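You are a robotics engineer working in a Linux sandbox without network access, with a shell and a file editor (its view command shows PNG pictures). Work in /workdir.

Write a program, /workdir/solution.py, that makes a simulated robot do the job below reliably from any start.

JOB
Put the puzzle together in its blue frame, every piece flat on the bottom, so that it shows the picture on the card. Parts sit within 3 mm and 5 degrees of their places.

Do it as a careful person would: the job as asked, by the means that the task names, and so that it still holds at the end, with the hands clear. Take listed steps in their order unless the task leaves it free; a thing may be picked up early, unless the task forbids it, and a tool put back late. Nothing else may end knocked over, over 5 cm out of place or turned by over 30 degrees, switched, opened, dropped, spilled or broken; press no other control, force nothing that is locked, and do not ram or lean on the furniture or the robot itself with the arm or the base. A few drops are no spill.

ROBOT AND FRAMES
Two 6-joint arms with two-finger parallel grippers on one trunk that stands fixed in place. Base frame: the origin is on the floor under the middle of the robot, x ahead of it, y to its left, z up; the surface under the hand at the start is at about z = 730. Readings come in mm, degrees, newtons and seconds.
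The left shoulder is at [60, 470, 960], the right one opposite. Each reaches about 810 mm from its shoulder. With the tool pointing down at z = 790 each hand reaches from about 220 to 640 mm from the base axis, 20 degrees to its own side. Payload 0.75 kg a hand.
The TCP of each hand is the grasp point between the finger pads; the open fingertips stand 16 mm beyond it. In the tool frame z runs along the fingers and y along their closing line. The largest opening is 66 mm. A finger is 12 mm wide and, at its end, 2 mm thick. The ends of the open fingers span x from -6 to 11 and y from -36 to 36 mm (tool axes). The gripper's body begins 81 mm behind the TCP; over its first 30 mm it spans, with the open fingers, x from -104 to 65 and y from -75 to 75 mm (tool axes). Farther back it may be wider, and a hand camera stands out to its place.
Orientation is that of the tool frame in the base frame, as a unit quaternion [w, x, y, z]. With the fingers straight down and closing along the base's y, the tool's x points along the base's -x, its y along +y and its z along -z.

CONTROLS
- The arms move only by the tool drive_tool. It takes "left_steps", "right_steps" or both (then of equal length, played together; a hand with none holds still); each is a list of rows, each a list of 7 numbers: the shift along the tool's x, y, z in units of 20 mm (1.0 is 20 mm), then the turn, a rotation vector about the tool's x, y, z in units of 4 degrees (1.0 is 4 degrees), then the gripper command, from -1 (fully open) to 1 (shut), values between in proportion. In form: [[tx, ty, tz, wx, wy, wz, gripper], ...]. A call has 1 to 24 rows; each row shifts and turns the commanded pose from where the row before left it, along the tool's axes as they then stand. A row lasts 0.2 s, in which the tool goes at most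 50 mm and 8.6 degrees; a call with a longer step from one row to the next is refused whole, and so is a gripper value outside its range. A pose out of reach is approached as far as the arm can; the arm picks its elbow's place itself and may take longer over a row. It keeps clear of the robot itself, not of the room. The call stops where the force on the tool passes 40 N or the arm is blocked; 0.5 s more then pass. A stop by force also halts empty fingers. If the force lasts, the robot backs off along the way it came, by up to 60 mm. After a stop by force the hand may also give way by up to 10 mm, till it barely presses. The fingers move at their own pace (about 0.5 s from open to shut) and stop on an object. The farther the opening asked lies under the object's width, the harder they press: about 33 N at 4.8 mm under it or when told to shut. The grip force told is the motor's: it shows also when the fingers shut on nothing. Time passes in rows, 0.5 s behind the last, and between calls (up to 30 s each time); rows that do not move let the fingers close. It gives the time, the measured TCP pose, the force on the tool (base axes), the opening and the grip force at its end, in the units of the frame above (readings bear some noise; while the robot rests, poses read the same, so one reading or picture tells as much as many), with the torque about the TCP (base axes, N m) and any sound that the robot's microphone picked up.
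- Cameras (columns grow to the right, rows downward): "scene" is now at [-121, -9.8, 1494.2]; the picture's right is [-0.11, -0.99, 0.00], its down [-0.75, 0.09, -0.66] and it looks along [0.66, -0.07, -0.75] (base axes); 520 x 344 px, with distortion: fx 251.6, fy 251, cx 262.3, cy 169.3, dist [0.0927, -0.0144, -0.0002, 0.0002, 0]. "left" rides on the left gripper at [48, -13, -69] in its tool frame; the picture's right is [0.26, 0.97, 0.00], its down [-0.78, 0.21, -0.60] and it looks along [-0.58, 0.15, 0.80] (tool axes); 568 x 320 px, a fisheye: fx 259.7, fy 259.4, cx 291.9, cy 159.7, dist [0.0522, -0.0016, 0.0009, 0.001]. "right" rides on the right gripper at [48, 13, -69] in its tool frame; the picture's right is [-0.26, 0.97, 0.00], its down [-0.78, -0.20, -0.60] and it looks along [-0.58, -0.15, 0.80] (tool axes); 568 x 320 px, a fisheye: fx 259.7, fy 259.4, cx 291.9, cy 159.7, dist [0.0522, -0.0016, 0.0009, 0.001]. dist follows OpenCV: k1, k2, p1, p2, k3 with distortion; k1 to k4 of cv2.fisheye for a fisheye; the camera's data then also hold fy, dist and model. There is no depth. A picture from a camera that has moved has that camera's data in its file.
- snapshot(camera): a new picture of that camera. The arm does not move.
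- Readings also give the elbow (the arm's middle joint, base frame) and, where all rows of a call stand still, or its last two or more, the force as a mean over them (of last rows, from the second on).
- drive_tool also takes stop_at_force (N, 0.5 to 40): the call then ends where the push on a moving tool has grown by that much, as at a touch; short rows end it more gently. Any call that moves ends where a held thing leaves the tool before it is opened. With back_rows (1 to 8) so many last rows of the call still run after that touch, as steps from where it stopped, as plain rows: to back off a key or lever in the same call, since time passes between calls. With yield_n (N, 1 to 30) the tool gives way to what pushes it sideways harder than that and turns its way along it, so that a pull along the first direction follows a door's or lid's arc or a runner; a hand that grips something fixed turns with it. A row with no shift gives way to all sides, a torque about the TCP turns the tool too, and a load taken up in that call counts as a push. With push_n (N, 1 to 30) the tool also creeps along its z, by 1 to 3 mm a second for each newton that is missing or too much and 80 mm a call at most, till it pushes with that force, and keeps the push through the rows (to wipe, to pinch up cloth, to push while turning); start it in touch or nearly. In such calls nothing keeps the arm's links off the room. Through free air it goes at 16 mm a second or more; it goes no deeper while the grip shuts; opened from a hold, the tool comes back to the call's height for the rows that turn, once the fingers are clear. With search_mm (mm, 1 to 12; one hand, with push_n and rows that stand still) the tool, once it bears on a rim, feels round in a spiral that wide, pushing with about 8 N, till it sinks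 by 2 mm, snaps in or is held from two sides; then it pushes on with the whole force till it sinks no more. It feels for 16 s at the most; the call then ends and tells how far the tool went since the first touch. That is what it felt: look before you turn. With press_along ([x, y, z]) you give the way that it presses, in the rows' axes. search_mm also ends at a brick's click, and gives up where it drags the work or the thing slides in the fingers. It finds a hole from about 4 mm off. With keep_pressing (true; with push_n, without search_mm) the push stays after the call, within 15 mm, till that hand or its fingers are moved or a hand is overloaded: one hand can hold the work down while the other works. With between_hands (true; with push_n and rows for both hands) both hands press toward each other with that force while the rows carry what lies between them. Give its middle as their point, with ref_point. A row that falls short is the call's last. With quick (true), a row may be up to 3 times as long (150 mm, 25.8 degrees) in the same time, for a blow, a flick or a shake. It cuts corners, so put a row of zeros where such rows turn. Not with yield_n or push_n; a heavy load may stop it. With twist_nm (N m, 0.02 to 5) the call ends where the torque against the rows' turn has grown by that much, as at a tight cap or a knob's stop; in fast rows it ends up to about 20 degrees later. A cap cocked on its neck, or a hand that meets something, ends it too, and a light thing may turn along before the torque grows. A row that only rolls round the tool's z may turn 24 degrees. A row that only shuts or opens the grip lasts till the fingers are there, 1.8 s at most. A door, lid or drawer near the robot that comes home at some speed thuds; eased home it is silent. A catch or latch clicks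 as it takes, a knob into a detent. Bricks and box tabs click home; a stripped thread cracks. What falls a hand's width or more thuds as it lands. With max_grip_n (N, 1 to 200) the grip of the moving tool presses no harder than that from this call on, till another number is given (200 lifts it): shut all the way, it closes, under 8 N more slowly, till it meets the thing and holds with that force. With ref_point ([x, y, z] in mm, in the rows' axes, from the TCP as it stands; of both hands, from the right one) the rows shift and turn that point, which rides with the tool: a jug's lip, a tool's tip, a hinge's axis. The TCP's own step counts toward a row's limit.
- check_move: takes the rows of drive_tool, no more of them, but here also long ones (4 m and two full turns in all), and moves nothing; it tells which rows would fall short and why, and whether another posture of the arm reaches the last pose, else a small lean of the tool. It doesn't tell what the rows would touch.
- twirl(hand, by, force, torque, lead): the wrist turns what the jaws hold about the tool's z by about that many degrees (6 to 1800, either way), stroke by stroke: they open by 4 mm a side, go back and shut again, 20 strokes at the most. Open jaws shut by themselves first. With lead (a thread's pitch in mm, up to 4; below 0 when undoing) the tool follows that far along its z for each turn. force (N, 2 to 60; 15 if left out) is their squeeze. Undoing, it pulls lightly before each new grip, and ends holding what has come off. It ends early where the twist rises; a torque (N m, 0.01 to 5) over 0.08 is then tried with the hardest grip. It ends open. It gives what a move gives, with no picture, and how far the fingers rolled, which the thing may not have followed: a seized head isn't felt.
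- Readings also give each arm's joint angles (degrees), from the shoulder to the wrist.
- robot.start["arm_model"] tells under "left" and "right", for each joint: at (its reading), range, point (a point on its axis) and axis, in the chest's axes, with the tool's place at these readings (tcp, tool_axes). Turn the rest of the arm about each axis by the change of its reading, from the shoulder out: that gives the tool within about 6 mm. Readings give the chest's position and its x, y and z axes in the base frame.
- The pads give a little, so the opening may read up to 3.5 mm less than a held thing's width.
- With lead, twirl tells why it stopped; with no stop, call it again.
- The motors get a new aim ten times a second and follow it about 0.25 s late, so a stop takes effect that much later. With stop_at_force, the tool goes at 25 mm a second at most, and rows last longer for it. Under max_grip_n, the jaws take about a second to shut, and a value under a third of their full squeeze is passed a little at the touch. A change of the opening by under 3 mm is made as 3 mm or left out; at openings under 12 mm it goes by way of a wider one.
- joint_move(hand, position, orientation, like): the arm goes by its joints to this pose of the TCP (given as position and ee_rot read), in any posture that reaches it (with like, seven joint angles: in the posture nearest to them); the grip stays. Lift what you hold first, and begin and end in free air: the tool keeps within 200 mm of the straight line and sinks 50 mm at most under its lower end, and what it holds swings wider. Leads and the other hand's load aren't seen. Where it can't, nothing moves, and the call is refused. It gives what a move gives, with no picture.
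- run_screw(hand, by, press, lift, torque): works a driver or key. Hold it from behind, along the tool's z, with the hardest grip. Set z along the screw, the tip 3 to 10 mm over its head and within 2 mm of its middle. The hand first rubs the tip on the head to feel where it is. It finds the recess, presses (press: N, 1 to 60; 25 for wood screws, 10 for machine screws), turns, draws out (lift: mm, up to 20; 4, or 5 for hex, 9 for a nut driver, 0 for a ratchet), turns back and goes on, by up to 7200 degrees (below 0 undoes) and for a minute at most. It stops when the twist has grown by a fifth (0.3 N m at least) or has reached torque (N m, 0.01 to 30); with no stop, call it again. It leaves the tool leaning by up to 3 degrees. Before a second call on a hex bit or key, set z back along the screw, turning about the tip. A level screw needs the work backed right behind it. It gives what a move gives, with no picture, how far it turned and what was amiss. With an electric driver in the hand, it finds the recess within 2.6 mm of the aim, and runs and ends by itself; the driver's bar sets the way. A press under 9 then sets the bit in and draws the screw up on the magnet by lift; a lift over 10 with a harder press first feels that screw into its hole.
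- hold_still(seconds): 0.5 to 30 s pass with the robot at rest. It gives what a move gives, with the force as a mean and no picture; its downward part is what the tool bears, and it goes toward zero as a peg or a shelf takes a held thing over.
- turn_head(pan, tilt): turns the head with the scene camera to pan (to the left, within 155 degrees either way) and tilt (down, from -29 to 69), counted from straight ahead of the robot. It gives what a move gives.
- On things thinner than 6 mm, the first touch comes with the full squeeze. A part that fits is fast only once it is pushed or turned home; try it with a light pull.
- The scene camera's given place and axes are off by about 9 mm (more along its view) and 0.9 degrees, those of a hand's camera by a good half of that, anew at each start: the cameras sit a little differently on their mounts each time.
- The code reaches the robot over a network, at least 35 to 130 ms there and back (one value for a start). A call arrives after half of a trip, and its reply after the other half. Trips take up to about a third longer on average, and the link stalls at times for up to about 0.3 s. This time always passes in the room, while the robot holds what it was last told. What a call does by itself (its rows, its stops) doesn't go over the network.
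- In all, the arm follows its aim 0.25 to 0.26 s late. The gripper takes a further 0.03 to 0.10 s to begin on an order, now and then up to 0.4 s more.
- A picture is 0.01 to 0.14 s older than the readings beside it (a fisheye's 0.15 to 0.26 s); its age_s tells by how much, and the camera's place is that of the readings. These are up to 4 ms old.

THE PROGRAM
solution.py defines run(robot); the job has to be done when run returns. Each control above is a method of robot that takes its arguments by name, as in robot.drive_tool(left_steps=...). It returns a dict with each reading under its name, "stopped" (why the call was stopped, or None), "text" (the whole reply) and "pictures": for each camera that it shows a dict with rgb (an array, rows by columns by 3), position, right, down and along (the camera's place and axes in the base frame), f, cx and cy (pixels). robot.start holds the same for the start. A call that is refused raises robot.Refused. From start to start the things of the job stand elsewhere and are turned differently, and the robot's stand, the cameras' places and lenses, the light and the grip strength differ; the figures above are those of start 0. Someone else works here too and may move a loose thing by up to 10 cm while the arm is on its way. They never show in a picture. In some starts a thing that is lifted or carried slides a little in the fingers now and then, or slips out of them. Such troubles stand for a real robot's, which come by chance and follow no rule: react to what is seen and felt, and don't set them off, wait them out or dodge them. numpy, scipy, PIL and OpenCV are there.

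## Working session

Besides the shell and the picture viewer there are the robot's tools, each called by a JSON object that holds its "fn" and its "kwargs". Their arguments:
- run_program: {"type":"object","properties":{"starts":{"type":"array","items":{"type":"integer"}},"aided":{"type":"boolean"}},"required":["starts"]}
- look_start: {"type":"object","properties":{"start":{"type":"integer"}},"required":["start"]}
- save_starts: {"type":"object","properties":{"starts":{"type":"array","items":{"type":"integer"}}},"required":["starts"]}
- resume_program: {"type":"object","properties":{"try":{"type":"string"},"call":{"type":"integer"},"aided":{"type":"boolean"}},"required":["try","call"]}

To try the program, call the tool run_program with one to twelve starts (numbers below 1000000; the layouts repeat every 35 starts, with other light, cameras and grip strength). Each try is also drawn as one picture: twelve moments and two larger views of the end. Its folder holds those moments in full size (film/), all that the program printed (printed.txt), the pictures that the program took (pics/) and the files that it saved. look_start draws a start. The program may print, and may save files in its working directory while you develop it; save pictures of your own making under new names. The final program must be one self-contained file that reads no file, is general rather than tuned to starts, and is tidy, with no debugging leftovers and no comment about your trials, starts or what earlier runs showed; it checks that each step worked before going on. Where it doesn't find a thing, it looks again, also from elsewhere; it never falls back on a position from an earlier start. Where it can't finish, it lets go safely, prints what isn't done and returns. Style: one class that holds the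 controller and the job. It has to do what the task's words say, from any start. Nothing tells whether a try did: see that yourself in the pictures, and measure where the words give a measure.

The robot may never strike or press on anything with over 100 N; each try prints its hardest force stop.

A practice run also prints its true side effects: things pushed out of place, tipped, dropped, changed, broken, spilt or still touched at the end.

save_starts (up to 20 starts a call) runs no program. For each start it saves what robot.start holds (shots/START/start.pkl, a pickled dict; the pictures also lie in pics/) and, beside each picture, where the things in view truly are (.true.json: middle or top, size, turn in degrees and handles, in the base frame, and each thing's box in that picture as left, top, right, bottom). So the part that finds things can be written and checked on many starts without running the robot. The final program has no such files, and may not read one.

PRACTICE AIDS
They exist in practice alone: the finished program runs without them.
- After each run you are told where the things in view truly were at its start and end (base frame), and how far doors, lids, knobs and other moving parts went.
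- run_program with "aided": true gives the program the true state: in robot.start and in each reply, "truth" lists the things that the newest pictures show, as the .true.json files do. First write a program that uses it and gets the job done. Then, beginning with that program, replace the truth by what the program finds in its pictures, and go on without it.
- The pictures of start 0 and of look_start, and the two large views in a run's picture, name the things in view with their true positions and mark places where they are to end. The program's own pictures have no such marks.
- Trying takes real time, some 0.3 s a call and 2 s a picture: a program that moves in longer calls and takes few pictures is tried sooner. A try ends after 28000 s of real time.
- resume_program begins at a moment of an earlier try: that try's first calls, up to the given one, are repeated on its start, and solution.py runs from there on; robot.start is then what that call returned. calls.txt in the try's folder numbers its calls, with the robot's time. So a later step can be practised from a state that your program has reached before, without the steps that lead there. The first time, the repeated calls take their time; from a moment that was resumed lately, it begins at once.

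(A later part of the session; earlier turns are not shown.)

```bash
cd /workdir/dev; cat mont.py; awk '$3>=115 && $3<=145 || ($2+0>=115 && $2+0<=145)' out/tl_073_start209029.txt; python mont.py 073_start209029 112 146 1 4; cp out/m.png out/m_209029.png; python mont.py 073_start202006 108 128 1 4; cp out/m.png out/m_202006a.png; python mont.py 073_start202006 192 240 1 4; cp out/m.png out/m_202006b.png; python mont.py 073_start210011 284 310 1 4; cp out/m.png out/m_210011.png
```

```text
import sys,glob,os,cv2,numpy as np
run=sys.argv[1]; lo,hi=int(sys.argv[2]),int(sys.argv[3]); st=int(sys.argv[4]) if len(sys.argv)>4 else 1
cols=int(sys.argv[5]) if len(sys.argv)>5 else 4
fs=[(int(os.path.basename(f).split('_')[0]),f) for f in glob.glob(f'/workdir/runs/{run}/pics/*.png') if 'scene' not in f]
fs=[x for x in sorted(fs) if lo<=x[0]<=hi][::st]
ims=[]
for n,f in fs:
    im=cv2.imread(f); s=1600/cols/568; im=cv2.resize(im,None,fx=s,fy=s,interpolation=cv2.INTER_AREA)
    cv2.putText(im,os.path.basename(f)[:-4],(4,16),0,0.55,(0,255,255),2); ims.append(im)
while len(ims)%cols: ims.append(np.zeros_like(ims[0]))
cv2.imwrite('out/m.png',np.vstack([np.hstack(ims[i:i+cols]) for i in range(0,len(ims),cols)])); print(len(fs))
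93 116.9 dd 110 r [ 472 -196  792] [30 44 71  8 72 25]
94 117.3  111 r [ 472 -196  792] [30 44 71  8 72 25]
99 132.5 dddd 117 l [619  72 794] [-36  60  45   3  46 155]
101 134.4 d 120 l [624  77 765] [-36  62  46   4  41 154]
103 135.5 d 122 l [624  78 761] [-36  62  47   4  40 154]
105 136.8 d 124 l [623  79 747] [-36  63  48   4  38 154]
108 139.4 dd 127 l [623  80 781] [-36  60  49   5  41 153]
110 144.1 d 130 l [548  37 796] [-39  55  53 -11  48  51]
11
6
9
9
```

View /workdir/dev/out/m_209029.png

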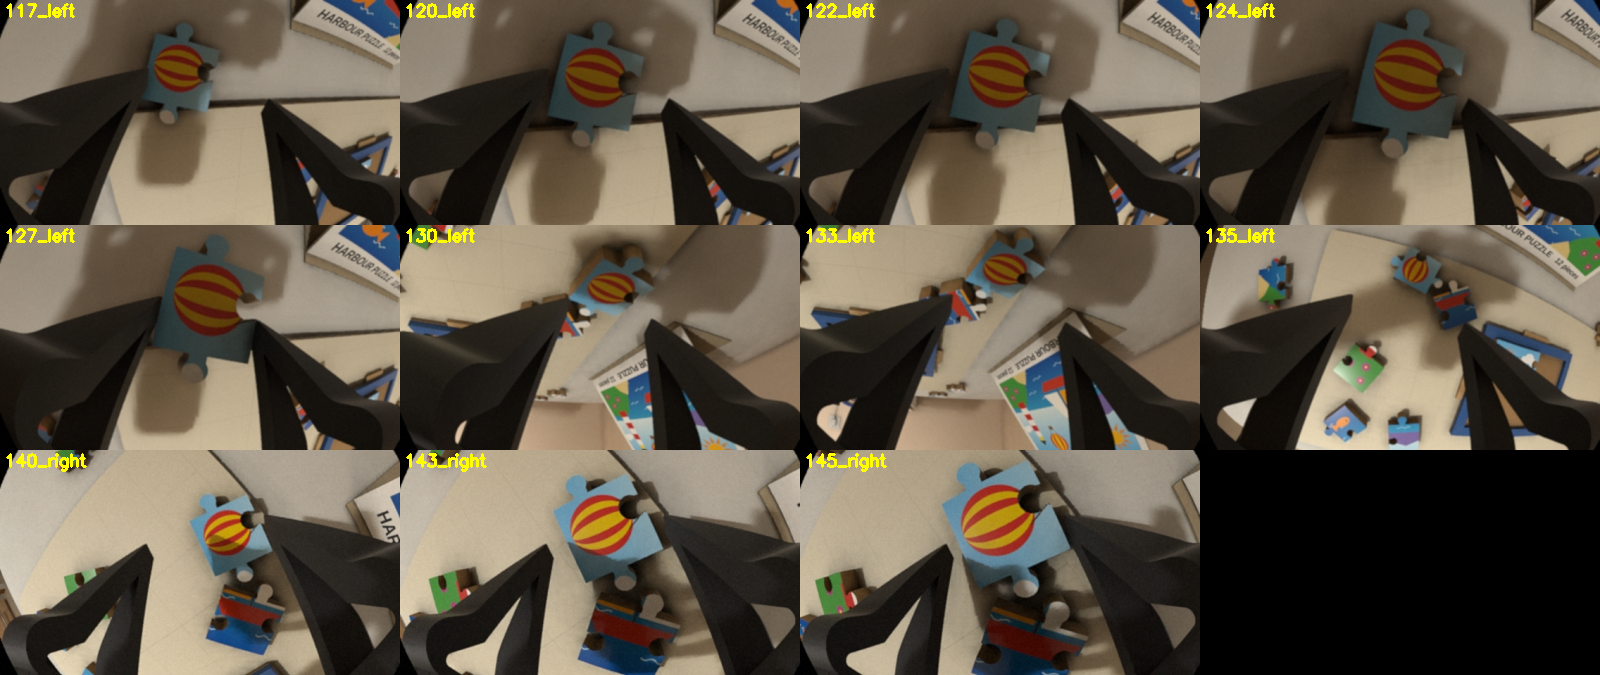

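View /workdir/dev/out/m_202006a.png

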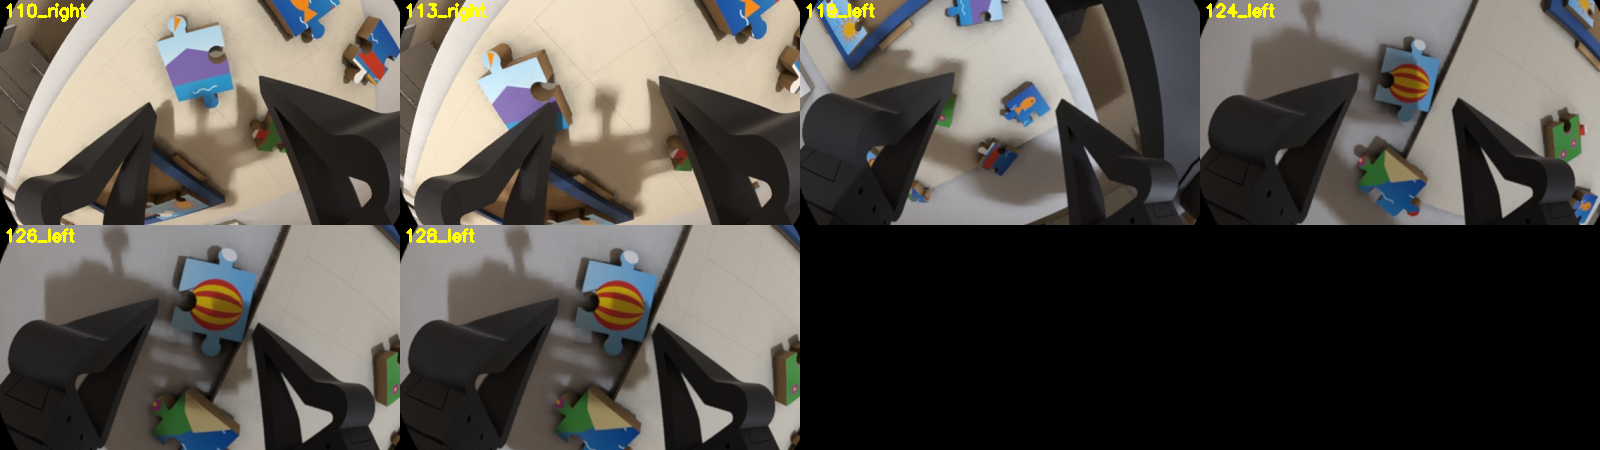

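View /workdir/dev/out/m_202006b.png

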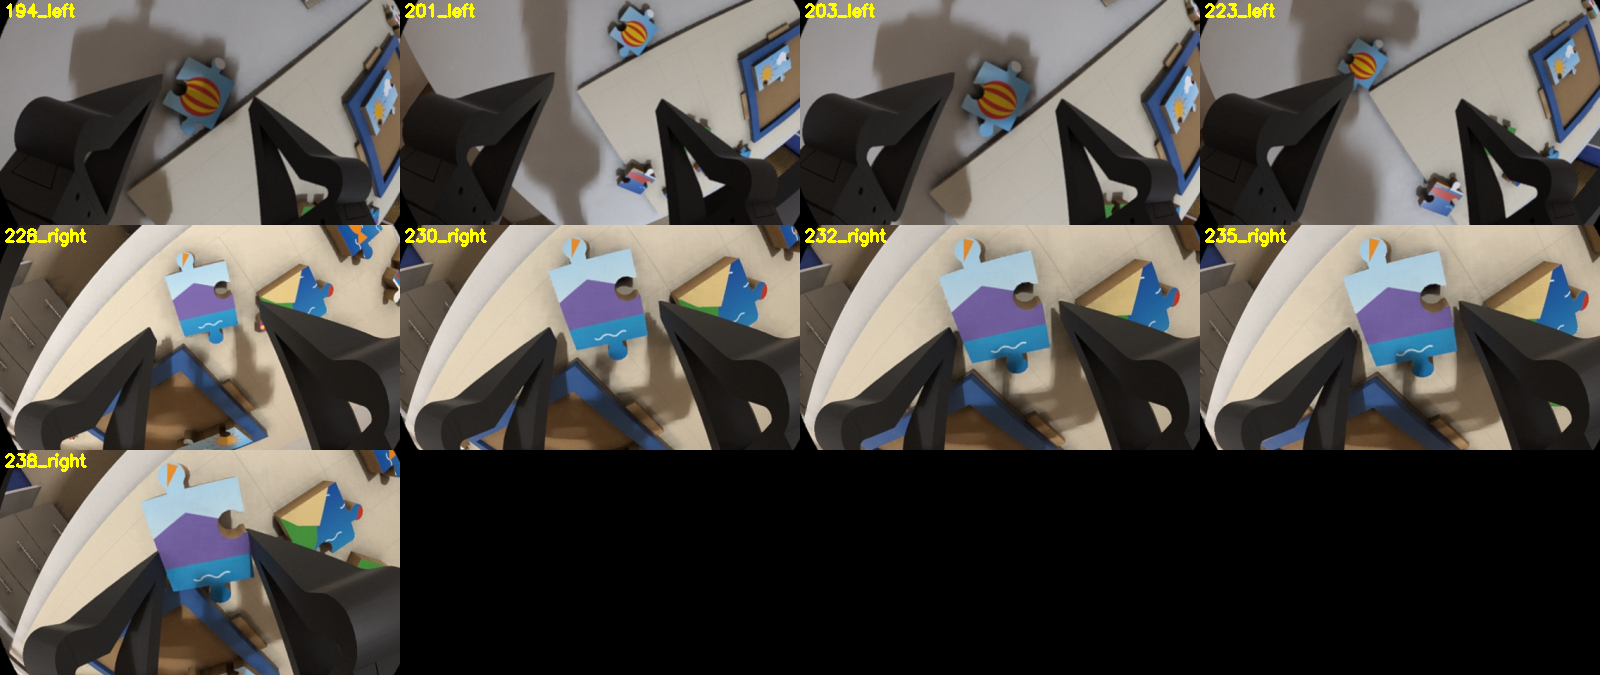

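View /workdir/dev/out/m_210011.png

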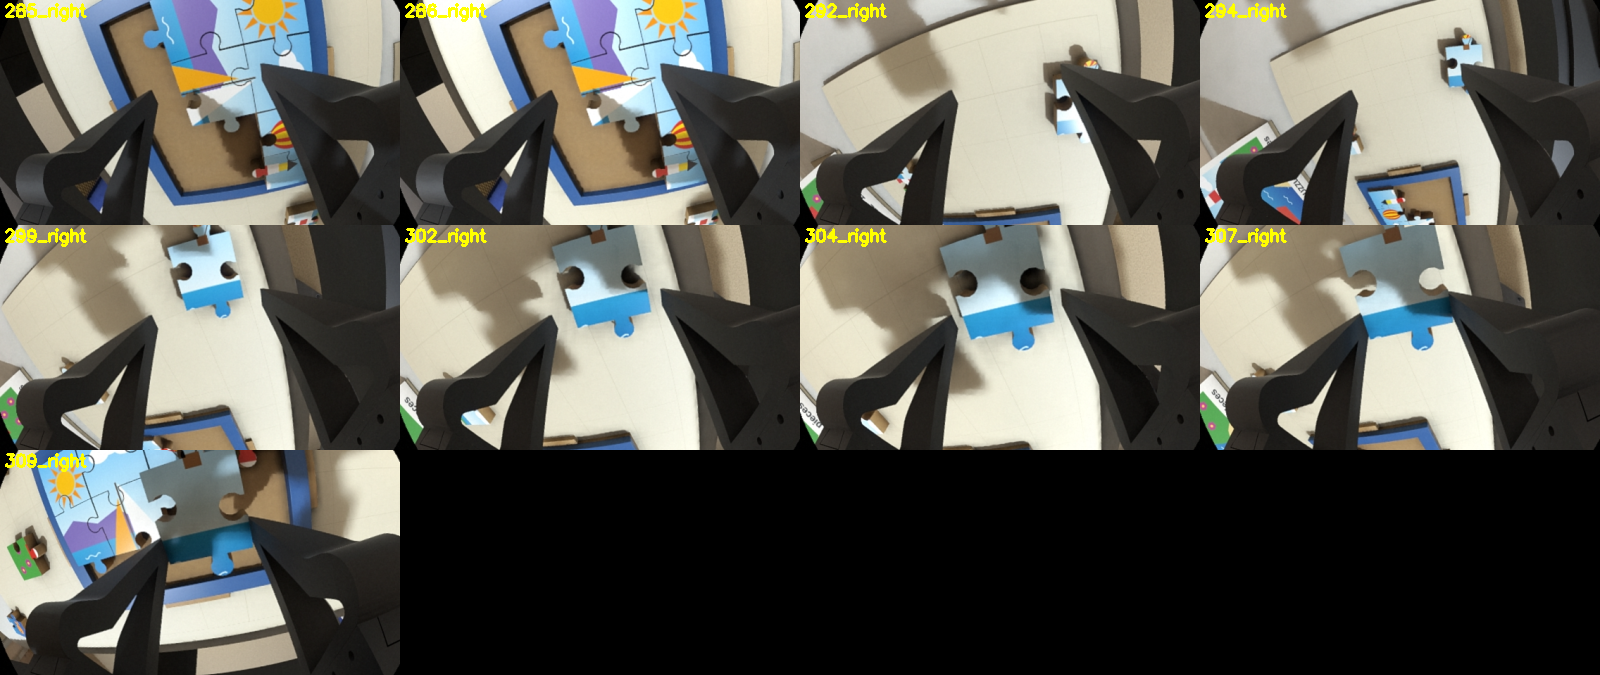

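View /workdir/runs/073_start209029/film.png

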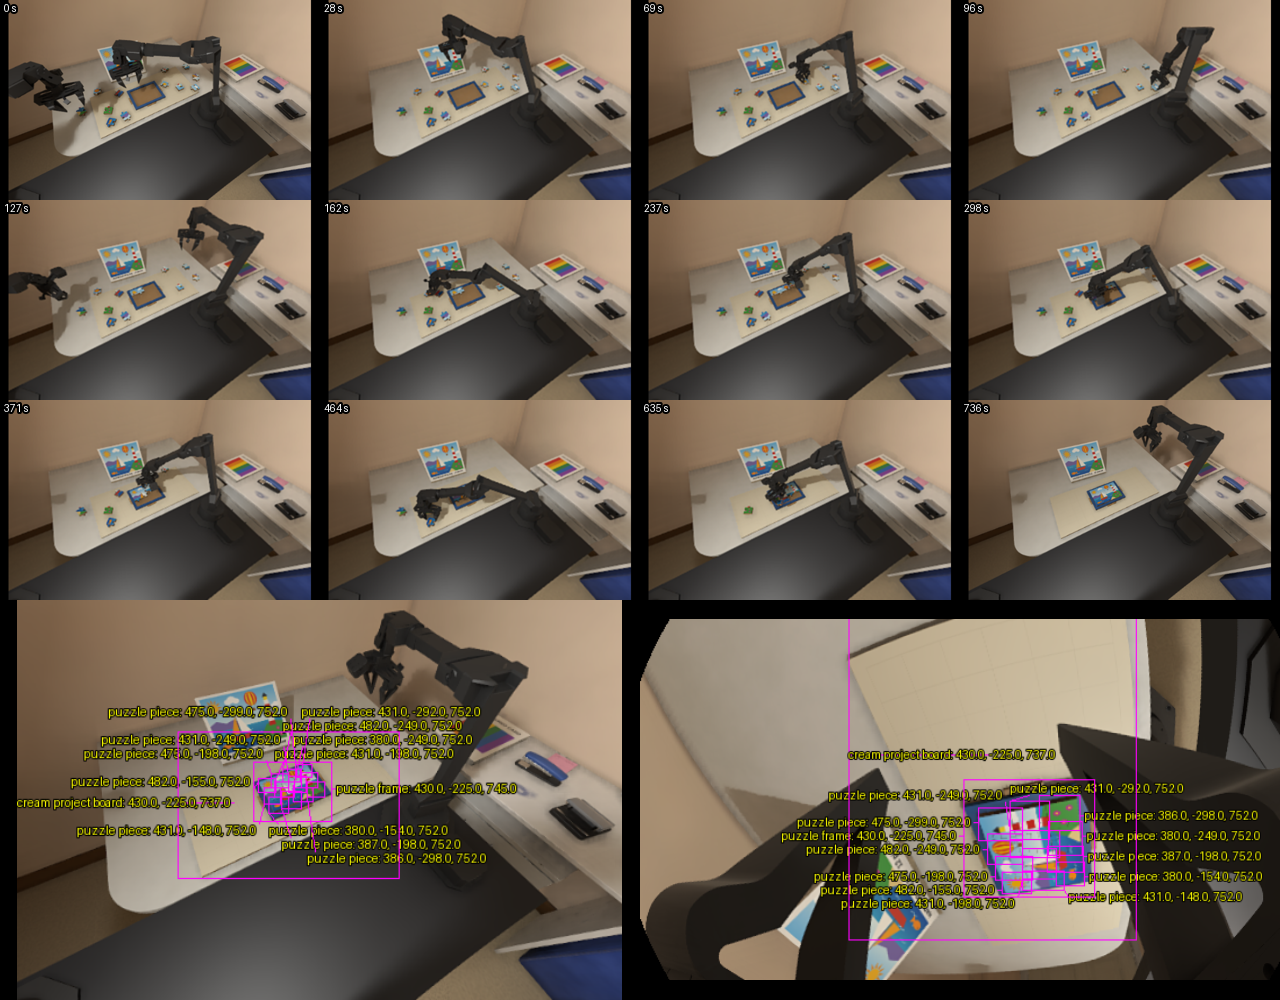

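```bash
cd /workdir; python -m py_compile solution.py && echo compiles; for d in runs/073_*; do cmp -s $d/solution.py solution.py && echo -n "same " ; cat $d/printed.txt; done; grep -nE "^(class|def|import|from) " solution.py; grep -nEi "open\(|imread|imwrite|pickle|np\.load|np\.save|truth|debug|trial|TODO" solution.py; grep -n "print(" solution.py; cat dev/out/v_073.txt
```

```text
compiles
same The puzzle is complete.
same The puzzle is complete.
same The puzzle is complete.
same The puzzle is complete.
same The puzzle is complete.
same The puzzle is complete.
same The puzzle is complete.
same The puzzle is complete.
same The puzzle is complete.
same The puzzle is complete.
same The puzzle is complete.
same The puzzle is complete.
7:import itertools
8:import re
9:from functools import partial
10:from types import SimpleNamespace
12:import cv2
13:import numpy as np
14:from scipy.ndimage import gaussian_filter1d
15:from scipy.optimize import least_squares
16:from scipy.spatial.transform import Rotation
54:def turn(axis, angle):
64:def pose(position=(0, 0, 0), rotation=np.eye(3)):
70:def inverse(matrix):
74:def apply(matrix, points):
78:def raised(matrix, height):
82:def nudge(change, centre):
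88:def change_of(matrix, centre):
94:def unit(vectors):
98:def grid(*axes):
102:def sample(image, pixels, outside=0):
108:def chroma(rgb):
116:def likeness(seen, expected, shade):
127:def oval(x, y, half_x, half_y):
132:def spiral(middle, radius):
138:def box(left, bottom, right, top):
142:def harbour_shapes():
187:def paint(image, corners, colour):
194:def painted(image, points):
201:def harbour_picture():
211:def piece_sides(piece):
228:def piece_outline(piece):
244:def along_polygon(corners, spacing):
255:def make_edges(points, normals, inner, outer=None, z=0.0):
270:def moved(edges, matrix):
278:def even_colour(picture, points, normals):
287:def picture_edges(picture):
299:def piece_model(piece, picture, inside_edges):
315:def forward(hand, joints):
325:def backward(hand, tool):
341:def dead_band(joints):
346:def project(view, points):
355:def finger_line(edge, opening, side, lengths):
363:def finger_edges(opening):
377:def colour_features(hue):
385:def upright(heading, lean=0.0):
390:def piece_grips(piece, depth, leans, skews=((0, 0),)):
423:class PuzzleJob:
1944:def run(robot):
1926:            print("Not done, no piece is in place: the cameras could not make out the fingertips.")
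1930:            print("Not done, no piece is in place: the blue frame was not found.")
1941:        print(f"Not done: pieces {left} are not in their places." if left else "The puzzle is complete.")
200033 0.6mm 0.7deg searches 0 | 201017 1.1mm 0.8deg searches 0 | 202006 1.4mm 1.0deg searches 3 | 203005 0.6mm 0.9deg searches 0 | 204032 1.2mm 1.1deg searches 0 | 205010 1.2mm 0.9deg searches 0 | 206011 1.3mm 0.7deg searches 0 | 207027 1.3mm 0.7deg searches 0 | 208008 1.3mm 0.6deg searches 0 | 209029 1.2mm 0.8deg searches 1 | 210011 1.2mm 1.1deg searches 1 | 211031 1.2mm 0.7deg searches 0 | 
```

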